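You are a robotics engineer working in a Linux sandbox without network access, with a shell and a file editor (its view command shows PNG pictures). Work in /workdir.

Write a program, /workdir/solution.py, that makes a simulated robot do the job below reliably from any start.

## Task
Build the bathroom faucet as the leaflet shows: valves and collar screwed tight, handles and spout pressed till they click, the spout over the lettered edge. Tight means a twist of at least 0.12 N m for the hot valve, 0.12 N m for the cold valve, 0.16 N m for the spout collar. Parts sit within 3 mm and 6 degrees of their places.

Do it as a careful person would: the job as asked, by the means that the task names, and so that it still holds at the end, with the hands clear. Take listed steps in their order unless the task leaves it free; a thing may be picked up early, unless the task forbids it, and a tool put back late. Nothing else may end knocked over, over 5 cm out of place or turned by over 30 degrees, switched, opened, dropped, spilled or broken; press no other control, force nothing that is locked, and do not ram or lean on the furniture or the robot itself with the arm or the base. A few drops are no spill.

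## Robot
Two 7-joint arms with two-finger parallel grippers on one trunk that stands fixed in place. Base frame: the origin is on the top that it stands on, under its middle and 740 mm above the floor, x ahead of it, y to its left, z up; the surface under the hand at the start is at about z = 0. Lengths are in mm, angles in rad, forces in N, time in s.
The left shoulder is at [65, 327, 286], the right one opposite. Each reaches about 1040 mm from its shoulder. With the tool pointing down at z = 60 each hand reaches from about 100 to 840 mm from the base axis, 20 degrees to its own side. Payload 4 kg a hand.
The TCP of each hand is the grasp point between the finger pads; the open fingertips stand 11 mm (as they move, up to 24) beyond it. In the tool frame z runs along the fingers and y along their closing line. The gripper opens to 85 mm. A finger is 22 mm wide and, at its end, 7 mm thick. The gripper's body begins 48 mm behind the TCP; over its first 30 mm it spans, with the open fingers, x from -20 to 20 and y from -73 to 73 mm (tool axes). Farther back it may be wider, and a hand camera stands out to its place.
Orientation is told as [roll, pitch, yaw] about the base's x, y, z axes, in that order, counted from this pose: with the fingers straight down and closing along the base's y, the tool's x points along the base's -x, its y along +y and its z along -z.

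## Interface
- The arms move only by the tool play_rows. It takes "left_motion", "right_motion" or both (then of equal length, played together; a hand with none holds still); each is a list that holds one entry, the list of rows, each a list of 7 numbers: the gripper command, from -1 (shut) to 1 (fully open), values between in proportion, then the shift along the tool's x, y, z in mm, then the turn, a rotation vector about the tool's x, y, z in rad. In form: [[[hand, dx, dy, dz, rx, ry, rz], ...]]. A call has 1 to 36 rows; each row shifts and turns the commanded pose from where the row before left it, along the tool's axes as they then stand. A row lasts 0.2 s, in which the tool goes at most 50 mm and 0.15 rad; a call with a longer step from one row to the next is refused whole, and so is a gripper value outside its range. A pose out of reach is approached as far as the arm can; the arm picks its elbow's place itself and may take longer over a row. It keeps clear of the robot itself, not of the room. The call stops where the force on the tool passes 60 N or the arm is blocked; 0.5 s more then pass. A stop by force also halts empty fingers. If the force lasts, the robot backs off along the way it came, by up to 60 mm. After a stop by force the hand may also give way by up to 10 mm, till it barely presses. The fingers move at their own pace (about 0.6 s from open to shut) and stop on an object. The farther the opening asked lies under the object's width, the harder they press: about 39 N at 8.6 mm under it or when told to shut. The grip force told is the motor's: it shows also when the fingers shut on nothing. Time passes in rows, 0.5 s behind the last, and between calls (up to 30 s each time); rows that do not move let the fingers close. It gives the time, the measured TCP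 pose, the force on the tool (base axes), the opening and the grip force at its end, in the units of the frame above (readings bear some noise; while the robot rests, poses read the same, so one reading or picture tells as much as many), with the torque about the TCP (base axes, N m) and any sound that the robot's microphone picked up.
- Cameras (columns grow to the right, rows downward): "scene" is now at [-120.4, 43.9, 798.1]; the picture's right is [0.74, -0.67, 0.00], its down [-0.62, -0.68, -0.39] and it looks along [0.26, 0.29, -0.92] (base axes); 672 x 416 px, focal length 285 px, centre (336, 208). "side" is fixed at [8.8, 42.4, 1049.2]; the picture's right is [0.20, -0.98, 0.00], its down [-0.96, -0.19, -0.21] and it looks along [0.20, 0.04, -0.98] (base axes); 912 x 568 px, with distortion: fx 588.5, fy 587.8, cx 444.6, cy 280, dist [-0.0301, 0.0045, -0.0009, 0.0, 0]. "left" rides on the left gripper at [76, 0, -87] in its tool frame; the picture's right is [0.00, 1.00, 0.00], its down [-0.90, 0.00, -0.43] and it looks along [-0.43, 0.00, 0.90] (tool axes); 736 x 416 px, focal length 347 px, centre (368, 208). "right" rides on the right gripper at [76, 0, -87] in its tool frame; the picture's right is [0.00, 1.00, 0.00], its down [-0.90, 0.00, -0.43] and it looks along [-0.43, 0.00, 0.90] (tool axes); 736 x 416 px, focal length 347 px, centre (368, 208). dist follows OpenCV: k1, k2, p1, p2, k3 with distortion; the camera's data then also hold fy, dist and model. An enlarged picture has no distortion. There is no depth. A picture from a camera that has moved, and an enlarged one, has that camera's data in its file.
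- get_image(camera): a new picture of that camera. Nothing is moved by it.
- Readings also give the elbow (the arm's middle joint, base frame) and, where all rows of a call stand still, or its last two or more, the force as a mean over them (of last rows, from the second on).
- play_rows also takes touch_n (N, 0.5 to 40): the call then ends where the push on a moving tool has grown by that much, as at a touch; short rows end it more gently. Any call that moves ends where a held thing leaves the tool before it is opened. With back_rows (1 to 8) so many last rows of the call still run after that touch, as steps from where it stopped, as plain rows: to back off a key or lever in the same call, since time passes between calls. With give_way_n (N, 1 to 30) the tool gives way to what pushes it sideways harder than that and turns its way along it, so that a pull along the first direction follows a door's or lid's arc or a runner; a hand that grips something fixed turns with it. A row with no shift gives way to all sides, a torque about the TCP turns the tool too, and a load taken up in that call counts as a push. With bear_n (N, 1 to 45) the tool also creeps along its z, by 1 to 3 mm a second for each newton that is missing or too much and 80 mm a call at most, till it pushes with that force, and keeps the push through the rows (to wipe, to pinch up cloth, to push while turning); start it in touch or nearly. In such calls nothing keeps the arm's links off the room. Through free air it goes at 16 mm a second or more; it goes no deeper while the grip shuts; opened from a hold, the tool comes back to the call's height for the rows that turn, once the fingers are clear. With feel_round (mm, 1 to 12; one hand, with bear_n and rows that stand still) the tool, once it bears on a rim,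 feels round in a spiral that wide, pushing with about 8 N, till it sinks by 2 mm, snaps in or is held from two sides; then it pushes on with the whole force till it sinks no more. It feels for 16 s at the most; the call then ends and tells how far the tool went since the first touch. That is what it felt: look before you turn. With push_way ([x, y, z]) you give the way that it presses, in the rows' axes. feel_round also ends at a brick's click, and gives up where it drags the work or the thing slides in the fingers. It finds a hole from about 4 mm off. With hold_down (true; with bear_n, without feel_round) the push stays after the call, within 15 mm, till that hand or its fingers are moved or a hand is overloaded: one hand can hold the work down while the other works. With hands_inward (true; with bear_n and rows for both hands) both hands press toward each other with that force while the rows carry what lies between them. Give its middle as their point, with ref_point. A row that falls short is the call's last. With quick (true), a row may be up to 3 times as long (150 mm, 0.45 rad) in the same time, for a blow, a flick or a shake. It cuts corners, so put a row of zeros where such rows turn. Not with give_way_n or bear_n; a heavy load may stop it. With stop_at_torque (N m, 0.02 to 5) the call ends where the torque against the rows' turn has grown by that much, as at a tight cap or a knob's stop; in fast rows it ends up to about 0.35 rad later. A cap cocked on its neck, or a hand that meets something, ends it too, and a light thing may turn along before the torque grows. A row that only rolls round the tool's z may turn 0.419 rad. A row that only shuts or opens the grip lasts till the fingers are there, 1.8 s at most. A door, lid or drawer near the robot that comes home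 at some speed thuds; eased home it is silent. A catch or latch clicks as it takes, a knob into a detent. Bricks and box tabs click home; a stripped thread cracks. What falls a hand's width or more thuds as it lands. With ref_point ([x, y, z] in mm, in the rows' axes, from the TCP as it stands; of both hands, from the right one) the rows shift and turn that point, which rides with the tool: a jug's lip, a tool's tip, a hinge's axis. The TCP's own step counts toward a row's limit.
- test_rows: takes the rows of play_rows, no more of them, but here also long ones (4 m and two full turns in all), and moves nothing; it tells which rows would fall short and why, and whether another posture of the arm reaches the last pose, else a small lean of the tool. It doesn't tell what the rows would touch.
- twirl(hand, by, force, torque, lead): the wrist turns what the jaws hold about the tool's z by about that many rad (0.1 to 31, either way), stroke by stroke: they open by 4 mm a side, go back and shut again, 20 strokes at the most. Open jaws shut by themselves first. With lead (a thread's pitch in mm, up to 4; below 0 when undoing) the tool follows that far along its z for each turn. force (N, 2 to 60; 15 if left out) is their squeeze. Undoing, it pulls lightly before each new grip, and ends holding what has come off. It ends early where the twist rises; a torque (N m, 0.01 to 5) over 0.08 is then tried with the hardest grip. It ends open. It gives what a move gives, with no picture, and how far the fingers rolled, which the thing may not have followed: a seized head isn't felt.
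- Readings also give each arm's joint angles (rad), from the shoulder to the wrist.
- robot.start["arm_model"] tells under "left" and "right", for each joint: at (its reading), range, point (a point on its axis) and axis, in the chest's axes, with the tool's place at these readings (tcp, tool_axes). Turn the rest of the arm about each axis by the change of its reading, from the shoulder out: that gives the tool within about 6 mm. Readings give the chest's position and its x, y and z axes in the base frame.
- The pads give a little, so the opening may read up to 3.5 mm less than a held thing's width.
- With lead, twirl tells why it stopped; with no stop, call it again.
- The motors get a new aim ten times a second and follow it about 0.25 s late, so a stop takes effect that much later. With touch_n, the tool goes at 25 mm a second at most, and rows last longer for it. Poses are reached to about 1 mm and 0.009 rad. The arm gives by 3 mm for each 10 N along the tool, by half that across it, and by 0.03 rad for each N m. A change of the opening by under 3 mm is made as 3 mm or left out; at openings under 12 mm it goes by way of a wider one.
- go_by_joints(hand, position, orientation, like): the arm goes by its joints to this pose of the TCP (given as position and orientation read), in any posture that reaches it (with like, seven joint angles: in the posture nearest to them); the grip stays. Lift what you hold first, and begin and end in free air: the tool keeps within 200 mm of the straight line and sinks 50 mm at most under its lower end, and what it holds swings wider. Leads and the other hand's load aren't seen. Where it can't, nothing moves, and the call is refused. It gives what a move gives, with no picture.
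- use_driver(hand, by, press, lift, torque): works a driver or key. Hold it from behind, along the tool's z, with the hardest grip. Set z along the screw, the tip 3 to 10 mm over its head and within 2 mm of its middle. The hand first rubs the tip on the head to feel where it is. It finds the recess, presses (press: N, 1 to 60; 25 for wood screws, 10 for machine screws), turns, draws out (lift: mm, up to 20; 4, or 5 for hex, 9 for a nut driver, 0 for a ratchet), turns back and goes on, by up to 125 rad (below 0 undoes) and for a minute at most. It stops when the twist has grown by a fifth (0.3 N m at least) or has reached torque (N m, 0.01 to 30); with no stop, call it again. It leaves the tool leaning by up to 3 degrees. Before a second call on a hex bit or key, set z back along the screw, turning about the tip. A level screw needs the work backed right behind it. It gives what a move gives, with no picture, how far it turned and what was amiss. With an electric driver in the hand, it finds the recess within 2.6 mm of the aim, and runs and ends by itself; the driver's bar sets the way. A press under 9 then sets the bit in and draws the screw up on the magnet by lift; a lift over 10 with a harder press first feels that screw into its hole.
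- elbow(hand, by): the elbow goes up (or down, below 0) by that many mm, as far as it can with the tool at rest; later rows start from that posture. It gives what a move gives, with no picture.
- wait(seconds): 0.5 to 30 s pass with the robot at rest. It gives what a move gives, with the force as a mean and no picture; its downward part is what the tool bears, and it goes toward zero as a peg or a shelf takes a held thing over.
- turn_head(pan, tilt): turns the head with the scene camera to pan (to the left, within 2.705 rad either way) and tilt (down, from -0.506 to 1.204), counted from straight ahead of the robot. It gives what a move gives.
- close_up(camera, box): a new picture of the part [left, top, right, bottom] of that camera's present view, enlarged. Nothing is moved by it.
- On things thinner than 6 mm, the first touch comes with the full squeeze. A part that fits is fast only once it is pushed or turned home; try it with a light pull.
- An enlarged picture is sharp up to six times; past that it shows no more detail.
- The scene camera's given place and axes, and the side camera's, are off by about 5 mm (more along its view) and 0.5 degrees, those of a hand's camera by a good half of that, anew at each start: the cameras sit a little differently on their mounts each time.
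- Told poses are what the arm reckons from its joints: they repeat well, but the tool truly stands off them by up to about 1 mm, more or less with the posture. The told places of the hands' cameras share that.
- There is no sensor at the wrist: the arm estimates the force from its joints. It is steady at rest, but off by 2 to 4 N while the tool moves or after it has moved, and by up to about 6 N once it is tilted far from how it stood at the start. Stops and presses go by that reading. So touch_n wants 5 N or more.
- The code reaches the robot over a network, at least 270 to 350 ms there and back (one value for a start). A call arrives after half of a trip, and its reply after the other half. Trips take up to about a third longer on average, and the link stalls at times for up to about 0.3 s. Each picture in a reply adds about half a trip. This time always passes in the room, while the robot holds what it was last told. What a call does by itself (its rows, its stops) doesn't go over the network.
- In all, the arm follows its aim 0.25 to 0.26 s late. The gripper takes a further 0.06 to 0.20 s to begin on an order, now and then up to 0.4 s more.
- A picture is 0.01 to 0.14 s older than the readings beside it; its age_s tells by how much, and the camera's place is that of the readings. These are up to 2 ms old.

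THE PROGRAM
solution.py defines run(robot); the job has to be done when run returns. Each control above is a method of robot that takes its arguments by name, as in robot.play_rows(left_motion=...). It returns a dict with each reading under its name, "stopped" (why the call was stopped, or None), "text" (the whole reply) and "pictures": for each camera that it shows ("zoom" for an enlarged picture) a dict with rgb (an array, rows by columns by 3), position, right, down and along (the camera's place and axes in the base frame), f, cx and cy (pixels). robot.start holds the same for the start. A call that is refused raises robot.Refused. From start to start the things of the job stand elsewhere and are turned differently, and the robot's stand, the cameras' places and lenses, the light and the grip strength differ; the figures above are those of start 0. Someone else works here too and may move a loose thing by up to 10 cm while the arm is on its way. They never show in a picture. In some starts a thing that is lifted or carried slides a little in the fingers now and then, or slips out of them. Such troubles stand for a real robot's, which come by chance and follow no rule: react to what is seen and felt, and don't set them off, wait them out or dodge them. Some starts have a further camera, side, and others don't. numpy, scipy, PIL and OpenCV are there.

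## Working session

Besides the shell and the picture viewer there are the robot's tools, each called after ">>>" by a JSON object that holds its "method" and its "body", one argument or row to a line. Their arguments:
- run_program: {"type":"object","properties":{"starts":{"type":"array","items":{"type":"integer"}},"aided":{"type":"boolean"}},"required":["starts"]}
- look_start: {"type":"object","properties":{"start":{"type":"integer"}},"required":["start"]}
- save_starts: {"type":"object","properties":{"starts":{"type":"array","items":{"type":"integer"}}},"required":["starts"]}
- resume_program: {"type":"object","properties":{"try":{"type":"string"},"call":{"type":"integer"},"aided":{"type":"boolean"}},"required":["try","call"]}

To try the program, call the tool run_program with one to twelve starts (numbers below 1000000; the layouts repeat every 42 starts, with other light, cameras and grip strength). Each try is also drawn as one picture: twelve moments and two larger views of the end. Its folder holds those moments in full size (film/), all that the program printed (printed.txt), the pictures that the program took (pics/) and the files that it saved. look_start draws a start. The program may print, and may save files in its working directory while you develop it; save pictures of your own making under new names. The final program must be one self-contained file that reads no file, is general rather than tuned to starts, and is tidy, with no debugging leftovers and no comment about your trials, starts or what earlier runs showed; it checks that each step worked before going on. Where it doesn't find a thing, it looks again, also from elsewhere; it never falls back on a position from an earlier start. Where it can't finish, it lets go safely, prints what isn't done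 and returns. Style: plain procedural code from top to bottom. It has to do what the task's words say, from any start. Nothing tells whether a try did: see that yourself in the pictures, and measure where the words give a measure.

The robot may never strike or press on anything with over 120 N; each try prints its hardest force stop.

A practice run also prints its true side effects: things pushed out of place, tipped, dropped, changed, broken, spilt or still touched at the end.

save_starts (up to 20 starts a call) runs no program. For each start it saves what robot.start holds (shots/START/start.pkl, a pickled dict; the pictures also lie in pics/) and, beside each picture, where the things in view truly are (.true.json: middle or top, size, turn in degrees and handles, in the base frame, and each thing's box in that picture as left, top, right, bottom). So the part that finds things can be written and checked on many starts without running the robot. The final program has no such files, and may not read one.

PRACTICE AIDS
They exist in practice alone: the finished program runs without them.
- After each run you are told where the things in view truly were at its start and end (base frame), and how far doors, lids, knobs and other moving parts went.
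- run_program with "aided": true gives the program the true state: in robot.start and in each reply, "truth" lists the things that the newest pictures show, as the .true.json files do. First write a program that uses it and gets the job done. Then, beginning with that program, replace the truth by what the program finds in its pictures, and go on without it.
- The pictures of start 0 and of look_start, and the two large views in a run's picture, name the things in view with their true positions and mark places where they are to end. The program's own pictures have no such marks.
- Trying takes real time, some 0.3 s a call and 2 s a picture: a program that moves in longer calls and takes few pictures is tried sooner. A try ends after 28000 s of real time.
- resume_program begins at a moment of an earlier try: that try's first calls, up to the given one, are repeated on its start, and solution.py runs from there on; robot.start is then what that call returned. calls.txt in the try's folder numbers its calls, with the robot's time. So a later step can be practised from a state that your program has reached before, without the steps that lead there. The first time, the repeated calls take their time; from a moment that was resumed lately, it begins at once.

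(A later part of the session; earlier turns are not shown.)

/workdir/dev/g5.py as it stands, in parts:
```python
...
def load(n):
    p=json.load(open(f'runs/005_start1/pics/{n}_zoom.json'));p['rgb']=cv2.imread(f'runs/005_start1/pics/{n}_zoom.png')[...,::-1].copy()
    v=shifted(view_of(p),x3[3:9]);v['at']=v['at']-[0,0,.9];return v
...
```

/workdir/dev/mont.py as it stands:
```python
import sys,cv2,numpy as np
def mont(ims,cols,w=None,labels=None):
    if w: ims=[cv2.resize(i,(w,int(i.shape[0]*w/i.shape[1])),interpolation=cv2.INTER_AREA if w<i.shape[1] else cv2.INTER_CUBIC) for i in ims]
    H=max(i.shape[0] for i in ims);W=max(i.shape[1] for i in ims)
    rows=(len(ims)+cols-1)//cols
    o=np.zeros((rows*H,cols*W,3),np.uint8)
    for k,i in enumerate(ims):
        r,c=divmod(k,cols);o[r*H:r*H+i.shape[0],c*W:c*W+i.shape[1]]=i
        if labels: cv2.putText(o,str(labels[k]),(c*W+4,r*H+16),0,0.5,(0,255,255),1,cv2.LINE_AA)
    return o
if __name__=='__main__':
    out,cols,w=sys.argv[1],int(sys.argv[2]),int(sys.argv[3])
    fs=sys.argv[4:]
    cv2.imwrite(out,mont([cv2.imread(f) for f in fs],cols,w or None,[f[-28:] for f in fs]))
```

>>> {"method": "run_program", "body": {
  "starts": [8,25,28],
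  "aided": true
}}

```text
start 8: the program ran to its end; ended at 314 s after 114 calls; force stops 0; side effects: none; picture: runs/015_start8/film.png
truly, at the start (base frame, mm): valve cover middle [520.0, 550.0, 19.0], turned -150.0 degrees; valve cover middle [372.0, 525.0, 19.0], turned 55.0 degrees; plug rod middle [402.0, -68.0, 41.0], turned -79.0 degrees; hot valve middle [366.0, 394.0, 12.0], turned -11.0 degrees; hot faucet handle middle [419.0, 191.0, 13.0], turned 134.0 degrees; cold valve middle [148.0, 513.0, 12.0], turned 48.0 degrees; cold faucet handle middle [173.0, 8.0, 13.0], turned 98.0 degrees; spout collar middle [401.0, 301.0, 13.0], turned 73.0 degrees; faucet spout middle [352.0, 0.0, 80.0], turned -79.0 degrees; spout block middle [394.0, -28.0, 17.0], turned -79.0 degrees; leaflet middle [630.0, 235.0, 133.0], turned -90.0 degrees; valve block middle [262.0, 465.0, 10.0], turned -90.0 degrees
truly, at the end (base frame, mm): valve cover middle [520.0, 550.0, 19.0], turned -150.0 degrees; valve cover middle [372.0, 525.0, 19.0], turned 55.0 degrees; plug rod middle [340.0, 230.0, 74.0], turned -79.0 degrees; hot valve middle [366.0, 394.0, 12.0], turned -11.0 degrees; hot faucet handle middle [419.0, 191.0, 13.0], turned 134.0 degrees; cold valve middle [148.0, 513.0, 12.0], turned 48.0 degrees; cold faucet handle middle [173.0, 8.0, 13.0], turned 98.0 degrees; spout collar middle [302.0, 230.0, 52.0], turned 73.0 degrees; faucet spout middle [268.0, 230.0, 111.0], turned -90.0 degrees; valve block middle [262.0, 465.0, 10.0], turned -90.0 degrees; spout block middle [394.0, -29.0, 17.0], turned -79.0 degrees; leaflet middle [630.0, 235.0, 133.0], turned -90.0 degrees
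 0.04] w14.8 g36.9 q7=-1.189 
lift t263.4 p[401.0, -68.0, 144.6] o[0.0, 0.0, 2.613] F[-0.5, -1.3, -0.3] T[0.22, -0.13, -0.07] w14.8 g36.8 q7=-1.187 
held [-0.07 -0.21 81.65] z[    1.     0. -1000.] yaw3.142 -> [-0.29 -0.42 82.09] z[  10.53    6.37 -999.93] yaw3.142 0.9254877
plate [302.36 228.06  -0.21] z[   0.    0. 1000.] yaw0.000 0.61562514
touch t274.9 p[339.6, 229.8, 119.3] o[0.0, 0.002, 2.623] F[0.5, -1.8, -0.1] T[0.18, 0.0, -0.05] w14.8 g37.2 q7=-1.625 stopped in row 2 (right hand): the force on the tool changed by as much as was asked; the commanded pose now lies on the row's line, as far along as the tool got
    rod [37.59  0.64 37.65] z[  -0.87    0.5  1000.  ] yaw2.621
   TRUE [([340.0, 230.0, 74.0], -79.0, 0, [38.0, 111.0])]
   TRUE [([340.0, 230.0, 74.0], -79.0, 0, [38.0, 111.0])]
see spout [388.63   4.35   5.48] z[-34.35  -6.68 999.39] yaw-2.950 d [ 0.31 -2.71 -0.02] 0.95
at t289.7 p[384.1, 4.9, 127.8] o[0.0, -0.002, -2.951] F[0.9, -0.9, 1.6] T[0.2, 0.13, 0.0] w25.6 g0.0 q7=-0.634 
grip t291.1 p[384.1, 4.9, 128.1] o[0.0, -0.002, -2.951] F[1.3, -0.7, 1.8] T[0.18, 0.14, 0.0] w16.0 g36.5 q7=-0.634 
lift t292.3 p[384.2, 4.8, 188.4] o[0.0, 0.0, -2.951] F[0.8, -1.3, -2.4] T[0.13, 0.03, -0.04] w16.0 g36.7 q7=-0.63 
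held [  4.35  -0.22 123.02] z[ -36.99    0.05 -999.32] yaw3.140 -> [  4.03  -0.04 123.11] z[ -35.09    0.54 -999.39] yaw3.131 0.91536987
plate [302.26 227.94  -0.02] z[   0.    0. 1000.] yaw0.001 0.67106825
touch t302.1 p[301.8, 229.3, 160.3] o[0.002, -0.042, 3.141] F[0.4, -1.2, 1.4] T[0.17, -0.04, -0.03] w16.0 g36.7 q7=-1.14 stopped in row 1 (right hand): the force on the tool changed by as much as was asked; the commanded pose now lies on the row's line, as far along as the tool got
    spout [-1.14  0.13 37.6 ] z[  5.     1.94 999.99] yaw3.141
   TRUE [([268.0, 230.0, 113.0], -90.0, 0, [39.0, 186.0])]
bear 10 t305.5 p[301.6, 230.2, 160.4] o[0.002, -0.037, 3.142] F[-0.1, -2.5, 7.9] T[0.08, -0.09, -0.09] w16.0 g36.5 q7=-1.143 
    spout [-0.44  1.04 37.58] z[   0.      1.95 1000.  ] yaw-3.141
bear 15 t307.9 p[301.5, 229.7, 160.3] o[-0.001, -0.037, 3.142] F[-0.2, -2.2, 12.7] T[0.1, -0.03, -0.09] w16.0 g36.7 q7=-1.141 
    spout [-0.54  0.9  37.48] z[  -0.     -1.05 1000.  ] yaw-3.141
bear 20 t310.3 p[302.0, 229.7, 159.1] o[0.0, -0.037, 3.14] F[0.4, -3.4, 17.9] T[0.06, 0.17, -0.06] w16.0 g36.8 q7=-1.143 heard: snap
    spout [-0.04  0.78 36.28] z[  -0.     -0.05 1000.  ] yaw3.140
   TRUE [([268.0, 230.0, 111.0], -90.0, 0, [38.0, 185.0])]

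start 25: the program ran to its end; ended at 359 s after 129 calls; force stops 0; side effects: none; picture: runs/015_start25/film.png
truly, at the start (base frame, mm): valve cover middle [418.0, 122.0, 19.0], turned 77.0 degrees; valve cover middle [435.0, 410.0, 19.0], turned 121.0 degrees; plug rod middle [288.0, -62.0, 41.0], turned -81.0 degrees; hot valve middle [338.0, 452.0, 12.0], turned 153.0 degrees; hot faucet handle middle [76.0, 132.0, 13.0], turned 132.0 degrees; cold valve middle [387.0, 296.0, 12.0], turned 10.0 degrees; cold faucet handle middle [309.0, -146.0, 13.0], turned -48.0 degrees; spout collar middle [532.0, 450.0, 13.0], turned -61.0 degrees; faucet spout middle [241.0, 7.0, 80.0], turned -81.0 degrees; spout block middle [281.0, -22.0, 17.0], turned -81.0 degrees; leaflet middle [618.0, 140.0, 133.0], turned -101.0 degrees; valve block middle [262.0, 465.0, 10.0], turned -90.0 degrees
truly, at the end (base frame, mm): valve cover middle [418.0, 122.0, 19.0], turned 77.0 degrees; valve cover middle [435.0, 410.0, 19.0], turned 121.0 degrees; plug rod middle [340.0, 229.0, 74.0], turned -86.0 degrees; hot valve middle [338.0, 452.0, 12.0], turned 153.0 degrees; hot faucet handle middle [76.0, 132.0, 13.0], turned 132.0 degrees; cold valve middle [447.0, 300.0, 12.0], turned 10.0 degrees; cold faucet handle middle [309.0, -146.0, 13.0], turned -48.0 degrees; spout collar middle [302.0, 230.0, 52.0], turned -133.0 degrees; faucet spout middle [224.0, 88.0, 20.0], turned -154.0 degrees; spout block middle [281.0, -23.0, 17.0], turned -81.0 degrees; valve block middle [262.0, 465.0, 10.0], turned -90.0 degrees; leaflet middle [618.0, 140.0, 133.0], turned -101.0 degrees
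.1] T[0.02, -0.02, 0.21] w27.6 g0.0 q7=-0.862 
grip t324.4 p[272.7, 11.6, 128.2] o[-0.002, -0.005, -2.989] F[0.0, 0.2, 2.2] T[0.01, -0.05, 0.22] w15.9 g42.9 q7=-0.862 
lift t325.6 p[272.4, 11.4, 188.5] o[-0.002, -0.005, -2.989] F[-0.5, 0.8, -2.5] T[-0.04, -0.02, -0.17] w15.9 g43.0 q7=-0.862 
held [  4.39  -0.1  122.9 ] z[ -39.99   -1.84 -999.2 ] yaw3.137 -> [  4.45  -0.07 122.93] z[ -39.16   -1.33 -999.24] yaw3.140 0.9110272
plate [302.63 230.87  -0.28] z[   0.    0. 1000.] yaw-0.001 0.6462074
touch t334.0 p[302.5, 229.1, 185.4] o[0.0, -0.039, 3.136] F[-1.2, -0.3, 2.3] T[-0.06, -0.06, 0.07] w15.9 g43.0 q7=-1.136 stopped in row 1 (right hand): the force on the tool changed by as much as was asked; the commanded pose now lies on the row's line, as far along as the tool got
    spout [ 0.26 -1.03 62.02] z[  -0.99    1.85 1000.  ] yaw3.141
   TRUE [([270.0, 230.0, 136.0], -90.0, 4, [59.0, 212.0])]
bear 10 t337.6 p[303.1, 229.9, 185.3] o[0.003, -0.042, 3.135] F[-2.0, -2.2, 9.3] T[-0.21, -0.26, -0.01] w15.9 g42.9 q7=-1.136 
    spout [ 0.38  0.08 62.53] z[  2.03   4.83 999.99] yaw3.140
bear 15 t340.0 p[302.4, 229.8, 185.2] o[0.0, -0.037, 3.134] F[-1.7, -1.1, 13.5] T[-0.26, -0.33, -0.1] w15.9 g42.7 q7=-1.138 
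    spout [ 0.3   0.35 62.43] z[ -2.99   1.86 999.99] yaw3.139
bear 20 t342.5 p[302.1, 229.9, 185.1] o[-0.002, -0.035, 3.135] F[-1.4, -1.7, 17.8] T[-0.26, -0.34, -0.12] w15.9 g43.1 q7=-1.14 
    spout [ 0.25  0.69 62.33] z[ -5.    -0.13 999.99] yaw3.140
bear 25 t344.9 p[301.4, 229.7, 185.3] o[-0.005, -0.031, 3.134] F[-1.4, -1.0, 22.8] T[-0.27, -0.37, -0.15] w15.9 g42.7 q7=-1.141 
    spout [ 0.04  0.86 62.53] z[ -9.02  -3.09 999.95] yaw3.139
bear 30 t347.4 p[301.0, 229.7, 185.2] o[-0.008, -0.03, 3.135] F[-1.9, -1.7, 29.4] T[-0.22, -0.39, -0.11] w15.9 g42.8 q7=-1.141 
    spout [-0.23  1.23 62.43] z[-10.04  -6.09 999.93] yaw3.140
bear 35 t349.8 p[296.1, 229.5, 183.8] o[-0.01, -0.038, 3.136] F[-3.5, -0.6, 33.9] T[-0.22, -0.26, -0.02] w15.9 g42.9 q7=-1.143 
    spout [-6.12  1.27 61.03] z[ -2.04  -8.14 999.96] yaw3.141
bear 40 t352.2 p[270.6, 228.9, 162.9] o[-0.012, -0.105, -3.133] F[-14.5, -2.2, 28.2] T[-0.14, 0.36, -0.09] w15.9 g42.4 q7=-1.127 
    spout [-39.87   0.83  40.43] z[ 65.04  -9.56 997.84] yaw-3.128
bear 45 t354.6 p[230.8, 226.8, 111.9] o[-0.017, -0.052, -3.112] F[-14.9, 2.2, 12.2] T[-0.1, -0.12, 0.2] w15.9 g42.6 q7=-1.19 
    spout [-73.21  -0.66 -10.84] z[ 12.44 -14.78 999.81] yaw-3.108
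   TRUE [([224.0, 88.0, 20.0], -154.0, 100, [-10.0, 51.0])]

start 28: the program ran to its end; ended at 366 s after 130 calls; force stops 0; side effects: none; picture: runs/015_start28/film.png
truly, at the start (base frame, mm): valve cover middle [345.0, 543.0, 19.0], turned -95.0 degrees; valve cover middle [386.0, 357.0, 19.0], turned 0.0 degrees; plug rod middle [247.0, -142.0, 41.0], turned -122.0 degrees; hot valve middle [186.0, 297.0, 12.0], turned 45.0 degrees; hot faucet handle middle [128.0, 134.0, 13.0], turned -130.0 degrees; cold valve middle [439.0, 425.0, 12.0], turned 78.0 degrees; cold faucet handle middle [405.0, 137.0, 13.0], turned 42.0 degrees; spout collar middle [404.0, 248.0, 13.0], turned -5.0 degrees; faucet spout middle [257.0, -59.0, 80.0], turned -122.0 degrees; spout block middle [268.0, -108.0, 17.0], turned -122.0 degrees; leaflet middle [621.0, 164.0, 133.0], turned -80.0 degrees; valve block middle [262.0, 415.0, 10.0], turned -90.0 degrees
truly, at the end (base frame, mm): valve cover middle [345.0, 543.0, 19.0], turned -95.0 degrees; valve cover middle [386.0, 357.0, 19.0], turned 0.0 degrees; plug rod middle [341.0, 180.0, 74.0], turned -92.0 degrees; hot valve middle [186.0, 297.0, 12.0], turned 45.0 degrees; hot faucet handle middle [128.0, 134.0, 13.0], turned -130.0 degrees; cold valve middle [439.0, 425.0, 12.0], turned 78.0 degrees; cold faucet handle middle [405.0, 137.0, 13.0], turned 42.0 degrees; spout collar middle [302.0, 180.0, 52.0], turned -4.0 degrees; faucet spout middle [147.0, -194.0, 11.0], turned -102.0 degrees; valve block middle [262.0, 415.0, 10.0], turned -90.0 degrees; spout block middle [270.0, -108.0, 17.0], turned -121.0 degrees; leaflet middle [621.0, 164.0, 133.0], turned -80.0 degrees
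d [-0.67  0.63 -0.04] 0.98
at t328.9 p[284.7, -76.4, 128.5] o[-0.002, -0.001, 2.583] F[-0.5, 1.1, 0.4] T[-0.03, -0.05, 0.04] w25.4 g0.2 q7=-0.506 
grip t330.3 p[284.8, -76.5, 128.9] o[0.0, -0.001, 2.583] F[-0.1, 0.8, 0.7] T[-0.07, -0.01, 0.06] w16.0 g39.0 q7=-0.504 
lift t331.8 p[284.3, -76.2, 188.7] o[0.0, 0.0, 2.583] F[-0.8, 0.5, -0.8] T[0.07, -0.07, 0.23] w0.0 g27.1 q7=-0.508 stopped in row 2 (left hand): the held thing left the tool; the commanded pose is now the measured one
held [  3.82   0.37 123.38] z[ -35.99    0.   -999.35] yaw3.142 -> [  2.92   0.44 123.36] z[ -28.74   -0.34 -999.6 ] yaw3.142 0.02138617
plate [302.4  180.78  -0.05] z[   0.    0. 1000.] yaw0.003 0.64679635
touch t340.1 p[303.4, 180.6, 147.0] o[0.002, -0.038, -3.14] F[-0.7, 0.4, -0.8] T[0.0, 0.03, 0.16] w0.0 g28.0 q7=-0.464 
    spout [ 0.13 -0.31 23.7 ] z[   2.    2. 1000.] yaw3.141
   TRUE [([147.0, -194.0, 11.0], -102.0, 92, [-5.0, 26.0])]
bear 10 t343.7 p[302.7, 180.5, 117.3] o[0.002, -0.038, -3.14] F[0.8, 1.1, 0.1] T[0.01, -0.04, 0.24] w0.0 g28.2 q7=-0.445 
    spout [-0.41 -0.77 -6.07] z[   2.    2. 1000.] yaw3.141
bear 15 t346.1 p[301.8, 180.3, 88.7] o[-0.002, -0.025, 3.14] F[-0.8, 2.1, 16.8] T[0.09, -0.13, 0.18] w0.0 g29.2 q7=-0.445 
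    spout [  0.3   -0.48 -34.67] z[-11.01  -1.96 999.94] yaw3.138
bear 20 t348.6 p[301.6, 180.4, 88.6] o[0.004, -0.012, -3.136] F[-1.8, 2.4, 19.4] T[0.03, -0.17, 0.14] w0.0 g29.1 q7=-0.454 
    spout [  1.71  -1.11 -34.75] z[-24.01   3.91 999.7 ] yaw-3.138
bear 25 t351.0 p[301.1, 180.0, 88.5] o[-0.007, 0.003, -3.137] F[-0.2, 1.3, 24.0] T[0.17, -0.03, 0.22] w0.0 g28.7 q7=-0.487 
    spout [  3.05  -0.15 -34.8 ] z[-38.97  -7.1  999.22] yaw-3.139
bear 30 t353.5 p[301.2, 179.9, 88.4] o[-0.012, 0.0, -3.138] F[-1.6, 0.1, 31.3] T[0.04, -0.01, 0.2] w0.0 g28.2 q7=-0.492 
    spout [  2.78   0.36 -34.91] z[-35.97 -12.06 999.28] yaw-3.140
bear 35 t356.0 p[301.2, 179.9, 88.4] o[-0.01, 0.0, -3.138] F[-0.2, 1.6, 33.8] T[0.02, -0.04, 0.17] w0.0 g28.4 q7=-0.49 
    spout [  2.78   0.12 -34.91] z[-35.98 -10.06 999.3 ] yaw-3.140
bear 40 t358.5 p[301.1, 180.0, 88.4] o[-0.009, 0.001, -3.138] F[-0.9, -0.1, 38.8] T[0.02, 0.02, 0.19] w0.0 g28.9 q7=-0.487 
    spout [  2.8    0.09 -34.91] z[-36.98  -9.06 999.28] yaw-3.140
bear 45 t360.9 p[301.1, 180.0, 88.4] o[-0.009, 0.001, -3.138] F[0.3, 1.4, 44.0] T[0.04, 0.06, 0.17] w0.0 g29.5 q7=-0.487 
    spout [  2.8    0.09 -34.91] z[-36.98  -9.06 999.28] yaw-3.140
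   TRUE [([147.0, -194.0, 11.0], -102.0, 92, [-5.0, 26.0])]
```

```bash
cd /workdir
for s in 25 28; do grep -n 'held\|touch\|see\|MOVED' runs/015_start$s/printed.txt | cut -c1-200; done; python3 dev/mont.py view/a.png 3 640 $(ls runs/015_start25/pics/*zoom.png | tail -5) $(ls runs/015_start28/pics/*zoom.png | tail -5 | head -2) $(ls runs/015_start8/pics/*zoom.png | tail -2)
```

```text
3:see collar [531.88 450.94  -0.12] z[   0.    0. 1000.] yaw0.000 d [-0.12  0.94 -0.12] 0.67
7:held [-0.5   0.65 28.75] z[    1.    -2. -1000.] yaw-3.142 -> [-0.81 -0.13 28.51] z[   -0.89    -0.93 -1000.01] yaw3.142 0.6585148
9:touch t62.9 p[301.3, 229.5, 74.7] o[0.0, -0.004, 0.53] F[0.3, 3.3, 0.7] T[-0.21, 0.07, -0.09] w36.9 g42.4 q7=2.215 stopped in row 1 (left hand): the force on the tool changed by as much as was asked
15:MOVED cold valve
18:see rod [288.14 -60.65   4.04] z[   0.    0. 1000.] yaw0.000 d [0.14 1.35 0.04] 0.8
22:held [ 0.12  0.25 80.98] z[  -0.     -4.   -999.99] yaw-3.142 -> [-0.72  0.27 80.83] z[   7.16   -5.06 -999.97] yaw-3.142 0.85600096
24:touch t303.2 p[339.8, 229.9, 120.2] o[-0.002, 0.0, -0.527] F[-0.4, 1.6, 2.0] T[-0.08, -0.07, -0.11] w14.7 g43.0 q7=1.482 stopped in row 2 (right hand): the force on the tool changed by as much as w
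28:see spout [277.12  13.4    5.51] z[-34.56  -5.47 999.39] yaw-2.985 d [-0.42  0.61  0.01] 0.97
32:held [  4.39  -0.1  122.9 ] z[ -39.99   -1.84 -999.2 ] yaw3.137 -> [  4.45  -0.07 122.93] z[ -39.16   -1.33 -999.24] yaw3.140 0.9110272
34:touch t334.0 p[302.5, 229.1, 185.4] o[0.0, -0.039, 3.136] F[-1.2, -0.3, 2.3] T[-0.06, -0.06, 0.07] w15.9 g43.0 q7=-1.136 stopped in row 1 (right hand): the force on the tool changed by as much as w
3:see collar [405.22 247.85  -0.15] z[   0.    0. 1000.] yaw0.000 d [ 1.22 -0.15 -0.15] 0.69
7:held [ 0.25  0.19 29.08] z[   -2.    -1. -1000.] yaw3.142 -> [ 0.33 -0.08 28.81] z[  -7.26   -2.15 -999.98] yaw3.142 0.7334566
9:touch t63.5 p[302.6, 179.7, 74.8] o[-0.003, -0.002, -0.522] F[-1.2, 0.2, 2.0] T[-0.04, -0.24, -0.14] w37.4 g39.2 q7=1.447 stopped in row 1 (right hand): the force on the tool changed by as much as w
17:see rod [ 246.82 -140.88    4.04] z[   0.    0. 1000.] yaw0.000 d [-0.18  1.12  0.04] 0.94
21:held [-0.39 -0.73 80.93] z[   2.      4.   -999.99] yaw-3.142 -> [-1.18 -0.73 80.79] z[  10.17   10.2  -999.91] yaw3.142 0.8812636
23:touch t313.1 p[340.5, 180.6, 118.5] o[0.01, 0.001, -2.087] F[-2.0, 1.3, 0.0] T[-0.15, -0.11, 0.1] w14.8 g38.4 q7=-1.499 stopped in row 2 (left hand): the force on the tool changed by as much as was
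27:see spout [287.71 -77.98   5.46] z[-29.68  18.54 999.39] yaw2.583 d [-0.67  0.63 -0.04] 0.98
30:lift t331.8 p[284.3, -76.2, 188.7] o[0.0, 0.0, 2.583] F[-0.8, 0.5, -0.8] T[0.07, -0.07, 0.23] w0.0 g27.1 q7=-0.508 stopped in row 2 (left hand): the held thing left the tool; the commanded pose is 
31:held [  3.82   0.37 123.38] z[ -35.99    0.   -999.35] yaw3.142 -> [  2.92   0.44 123.36] z[ -28.74   -0.34 -999.6 ] yaw3.142 0.02138617
33:touch t340.1 p[303.4, 180.6, 147.0] o[0.002, -0.038, -3.14] F[-0.7, 0.4, -0.8] T[0.0, 0.03, 0.16] w0.0 g28.0 q7=-0.464 
```

View /workdir/view/a.png

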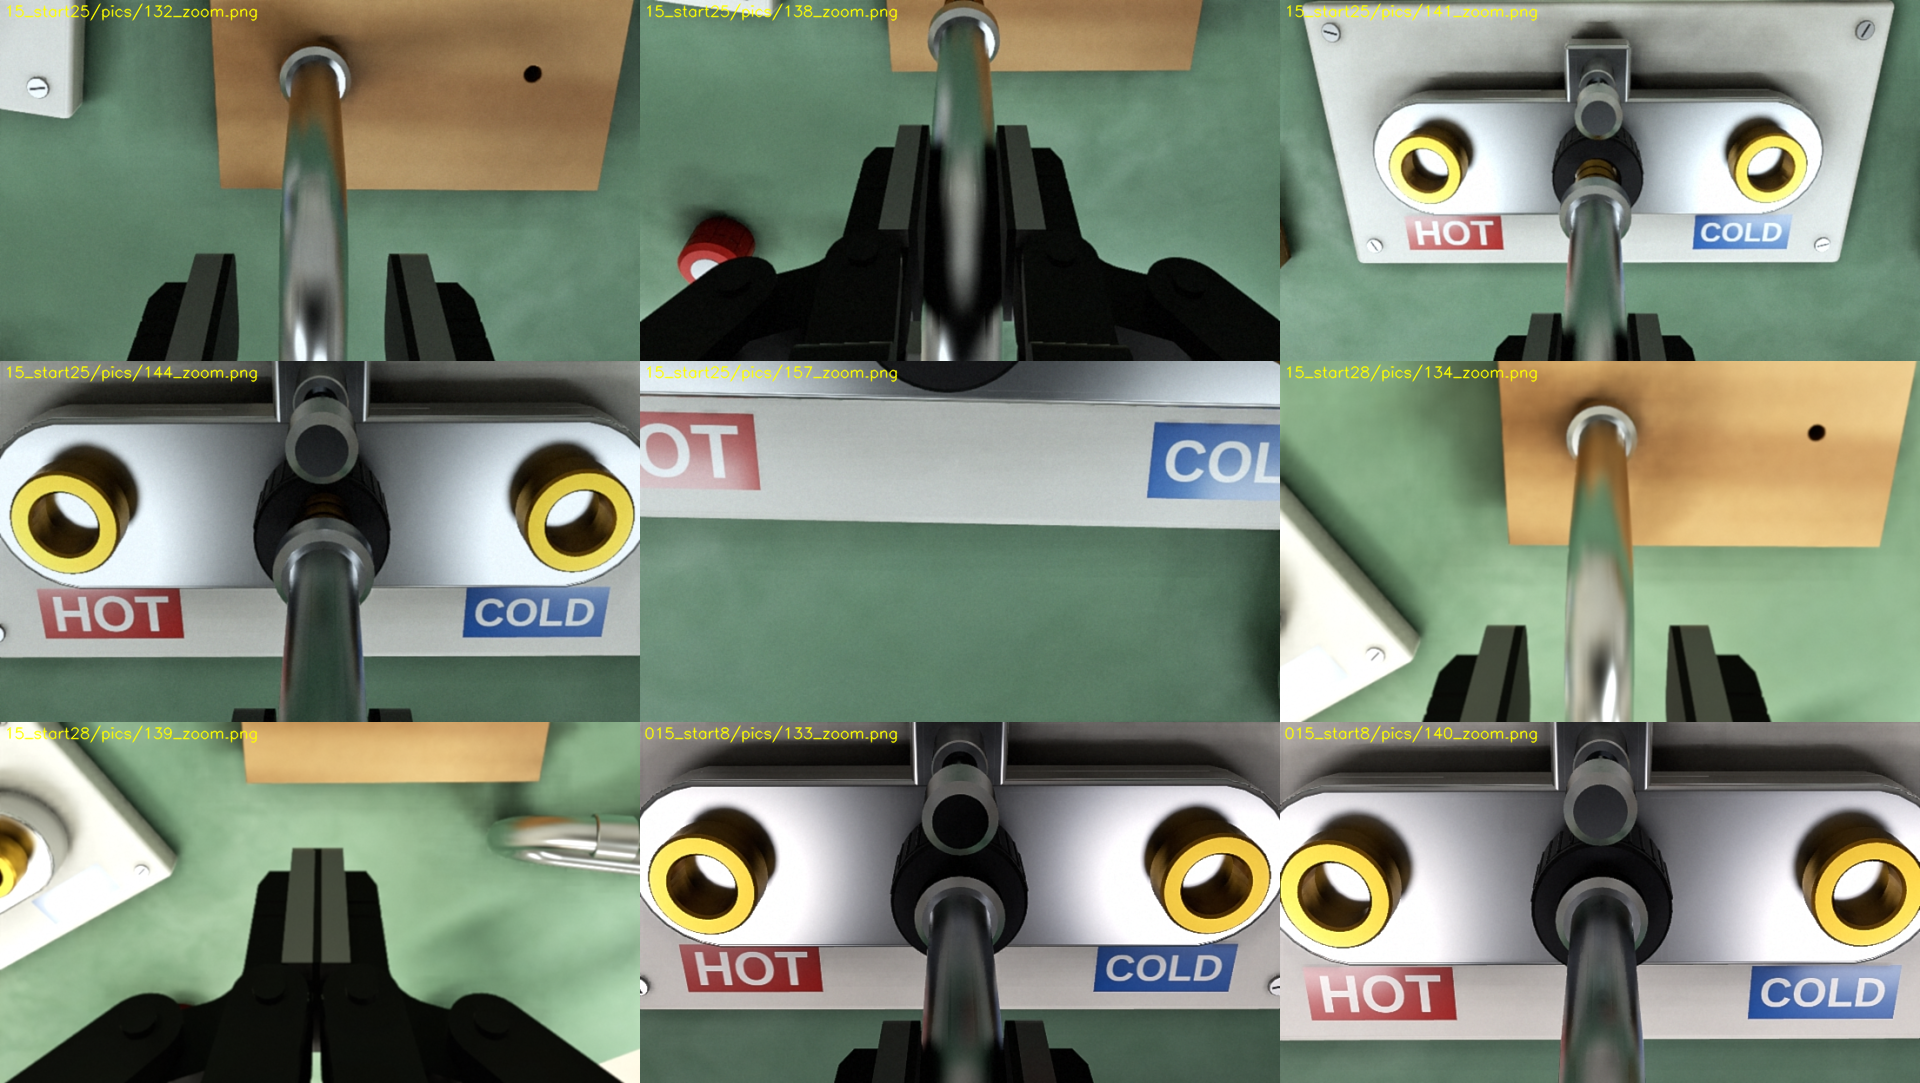

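```bash
cd /workdir && python3 - <<'E'
import pickle,numpy as np
np.set_printoptions(precision=2,suppress=True,linewidth=170)
for s in (0,1,3,4,12,30,38,41):
    st=pickle.load(open(f'shots/{s}/start.pkl','rb'));c=st['pictures']['scene']
    print(s,st['head pan, tilt'],c['position'],c['f'],st['left_position'],st['right_position'],st['left_elbow'],st['right_elbow'])
E
python3 dev/mont.py view/a.png 3 640 shots/{0,3,12,30,38,41,21,28,17}/pics/000_scene.png
```

```text
0 [0.836, 1.176] [-120.4   43.9  798.1] 285.4 [417.1, 348.5, 300.7] [453.1, -76.9, 328.6] [216.0, 588.9, 579.0] [213.9, -278.0, 674.1]
1 [0.061, 1.103] [-95.6   4.  802.6] 257.4 [341.0, 158.9, 360.2] [410.1, -208.5, 363.9] [80.9, 332.0, 706.0] [172.9, -415.0, 682.0]
3 [-0.003, 1.075] [-93.5  -0.3 804.3] 291.7 [405.0, 217.5, 318.1] [431.3, -159.5, 318.6] [132.0, 357.1, 700.1] [191.8, -356.0, 684.8]
4 [-0.239, 0.976] [-89.  -17.4 811.4] 301.5 [428.6, 163.6, 281.5] [418.5, -189.7, 350.8] [190.9, 346.0, 684.9] [175.9, -388.2, 686.0]
12 [0.604, 1.073] [-105.1   37.9  804.6] 286.6 [374.7, 532.8, 366.1] [452.8, 78.9, 316.0] [123.1, 347.1, 702.1] [240.0, -152.0, 622.0]
30 [0.108, 1.084] [-94.4   7.1 803.8] 273.2 [540.9, 55.2, 317.6] [400.9, -367.6, 339.6] [297.1, 254.1, 624.8] [150.0, -556.9, 629.0]
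38 [-0.047, 1.171] [-100.6   -2.8  798.3] 316.1 [459.2, -24.5, 374.1] [439.9, -446.8, 301.4] [227.0, 184.0, 642.9] [195.9, -260.1, 677.9]
41 [0.021, 0.974] [-86.8   1.5 811.5] 255.5 [434.5, 151.2, 325.5] [378.2, -261.6, 340.7] [196.0, 351.1, 684.2] [177.9, -505.0, 650.1]
```

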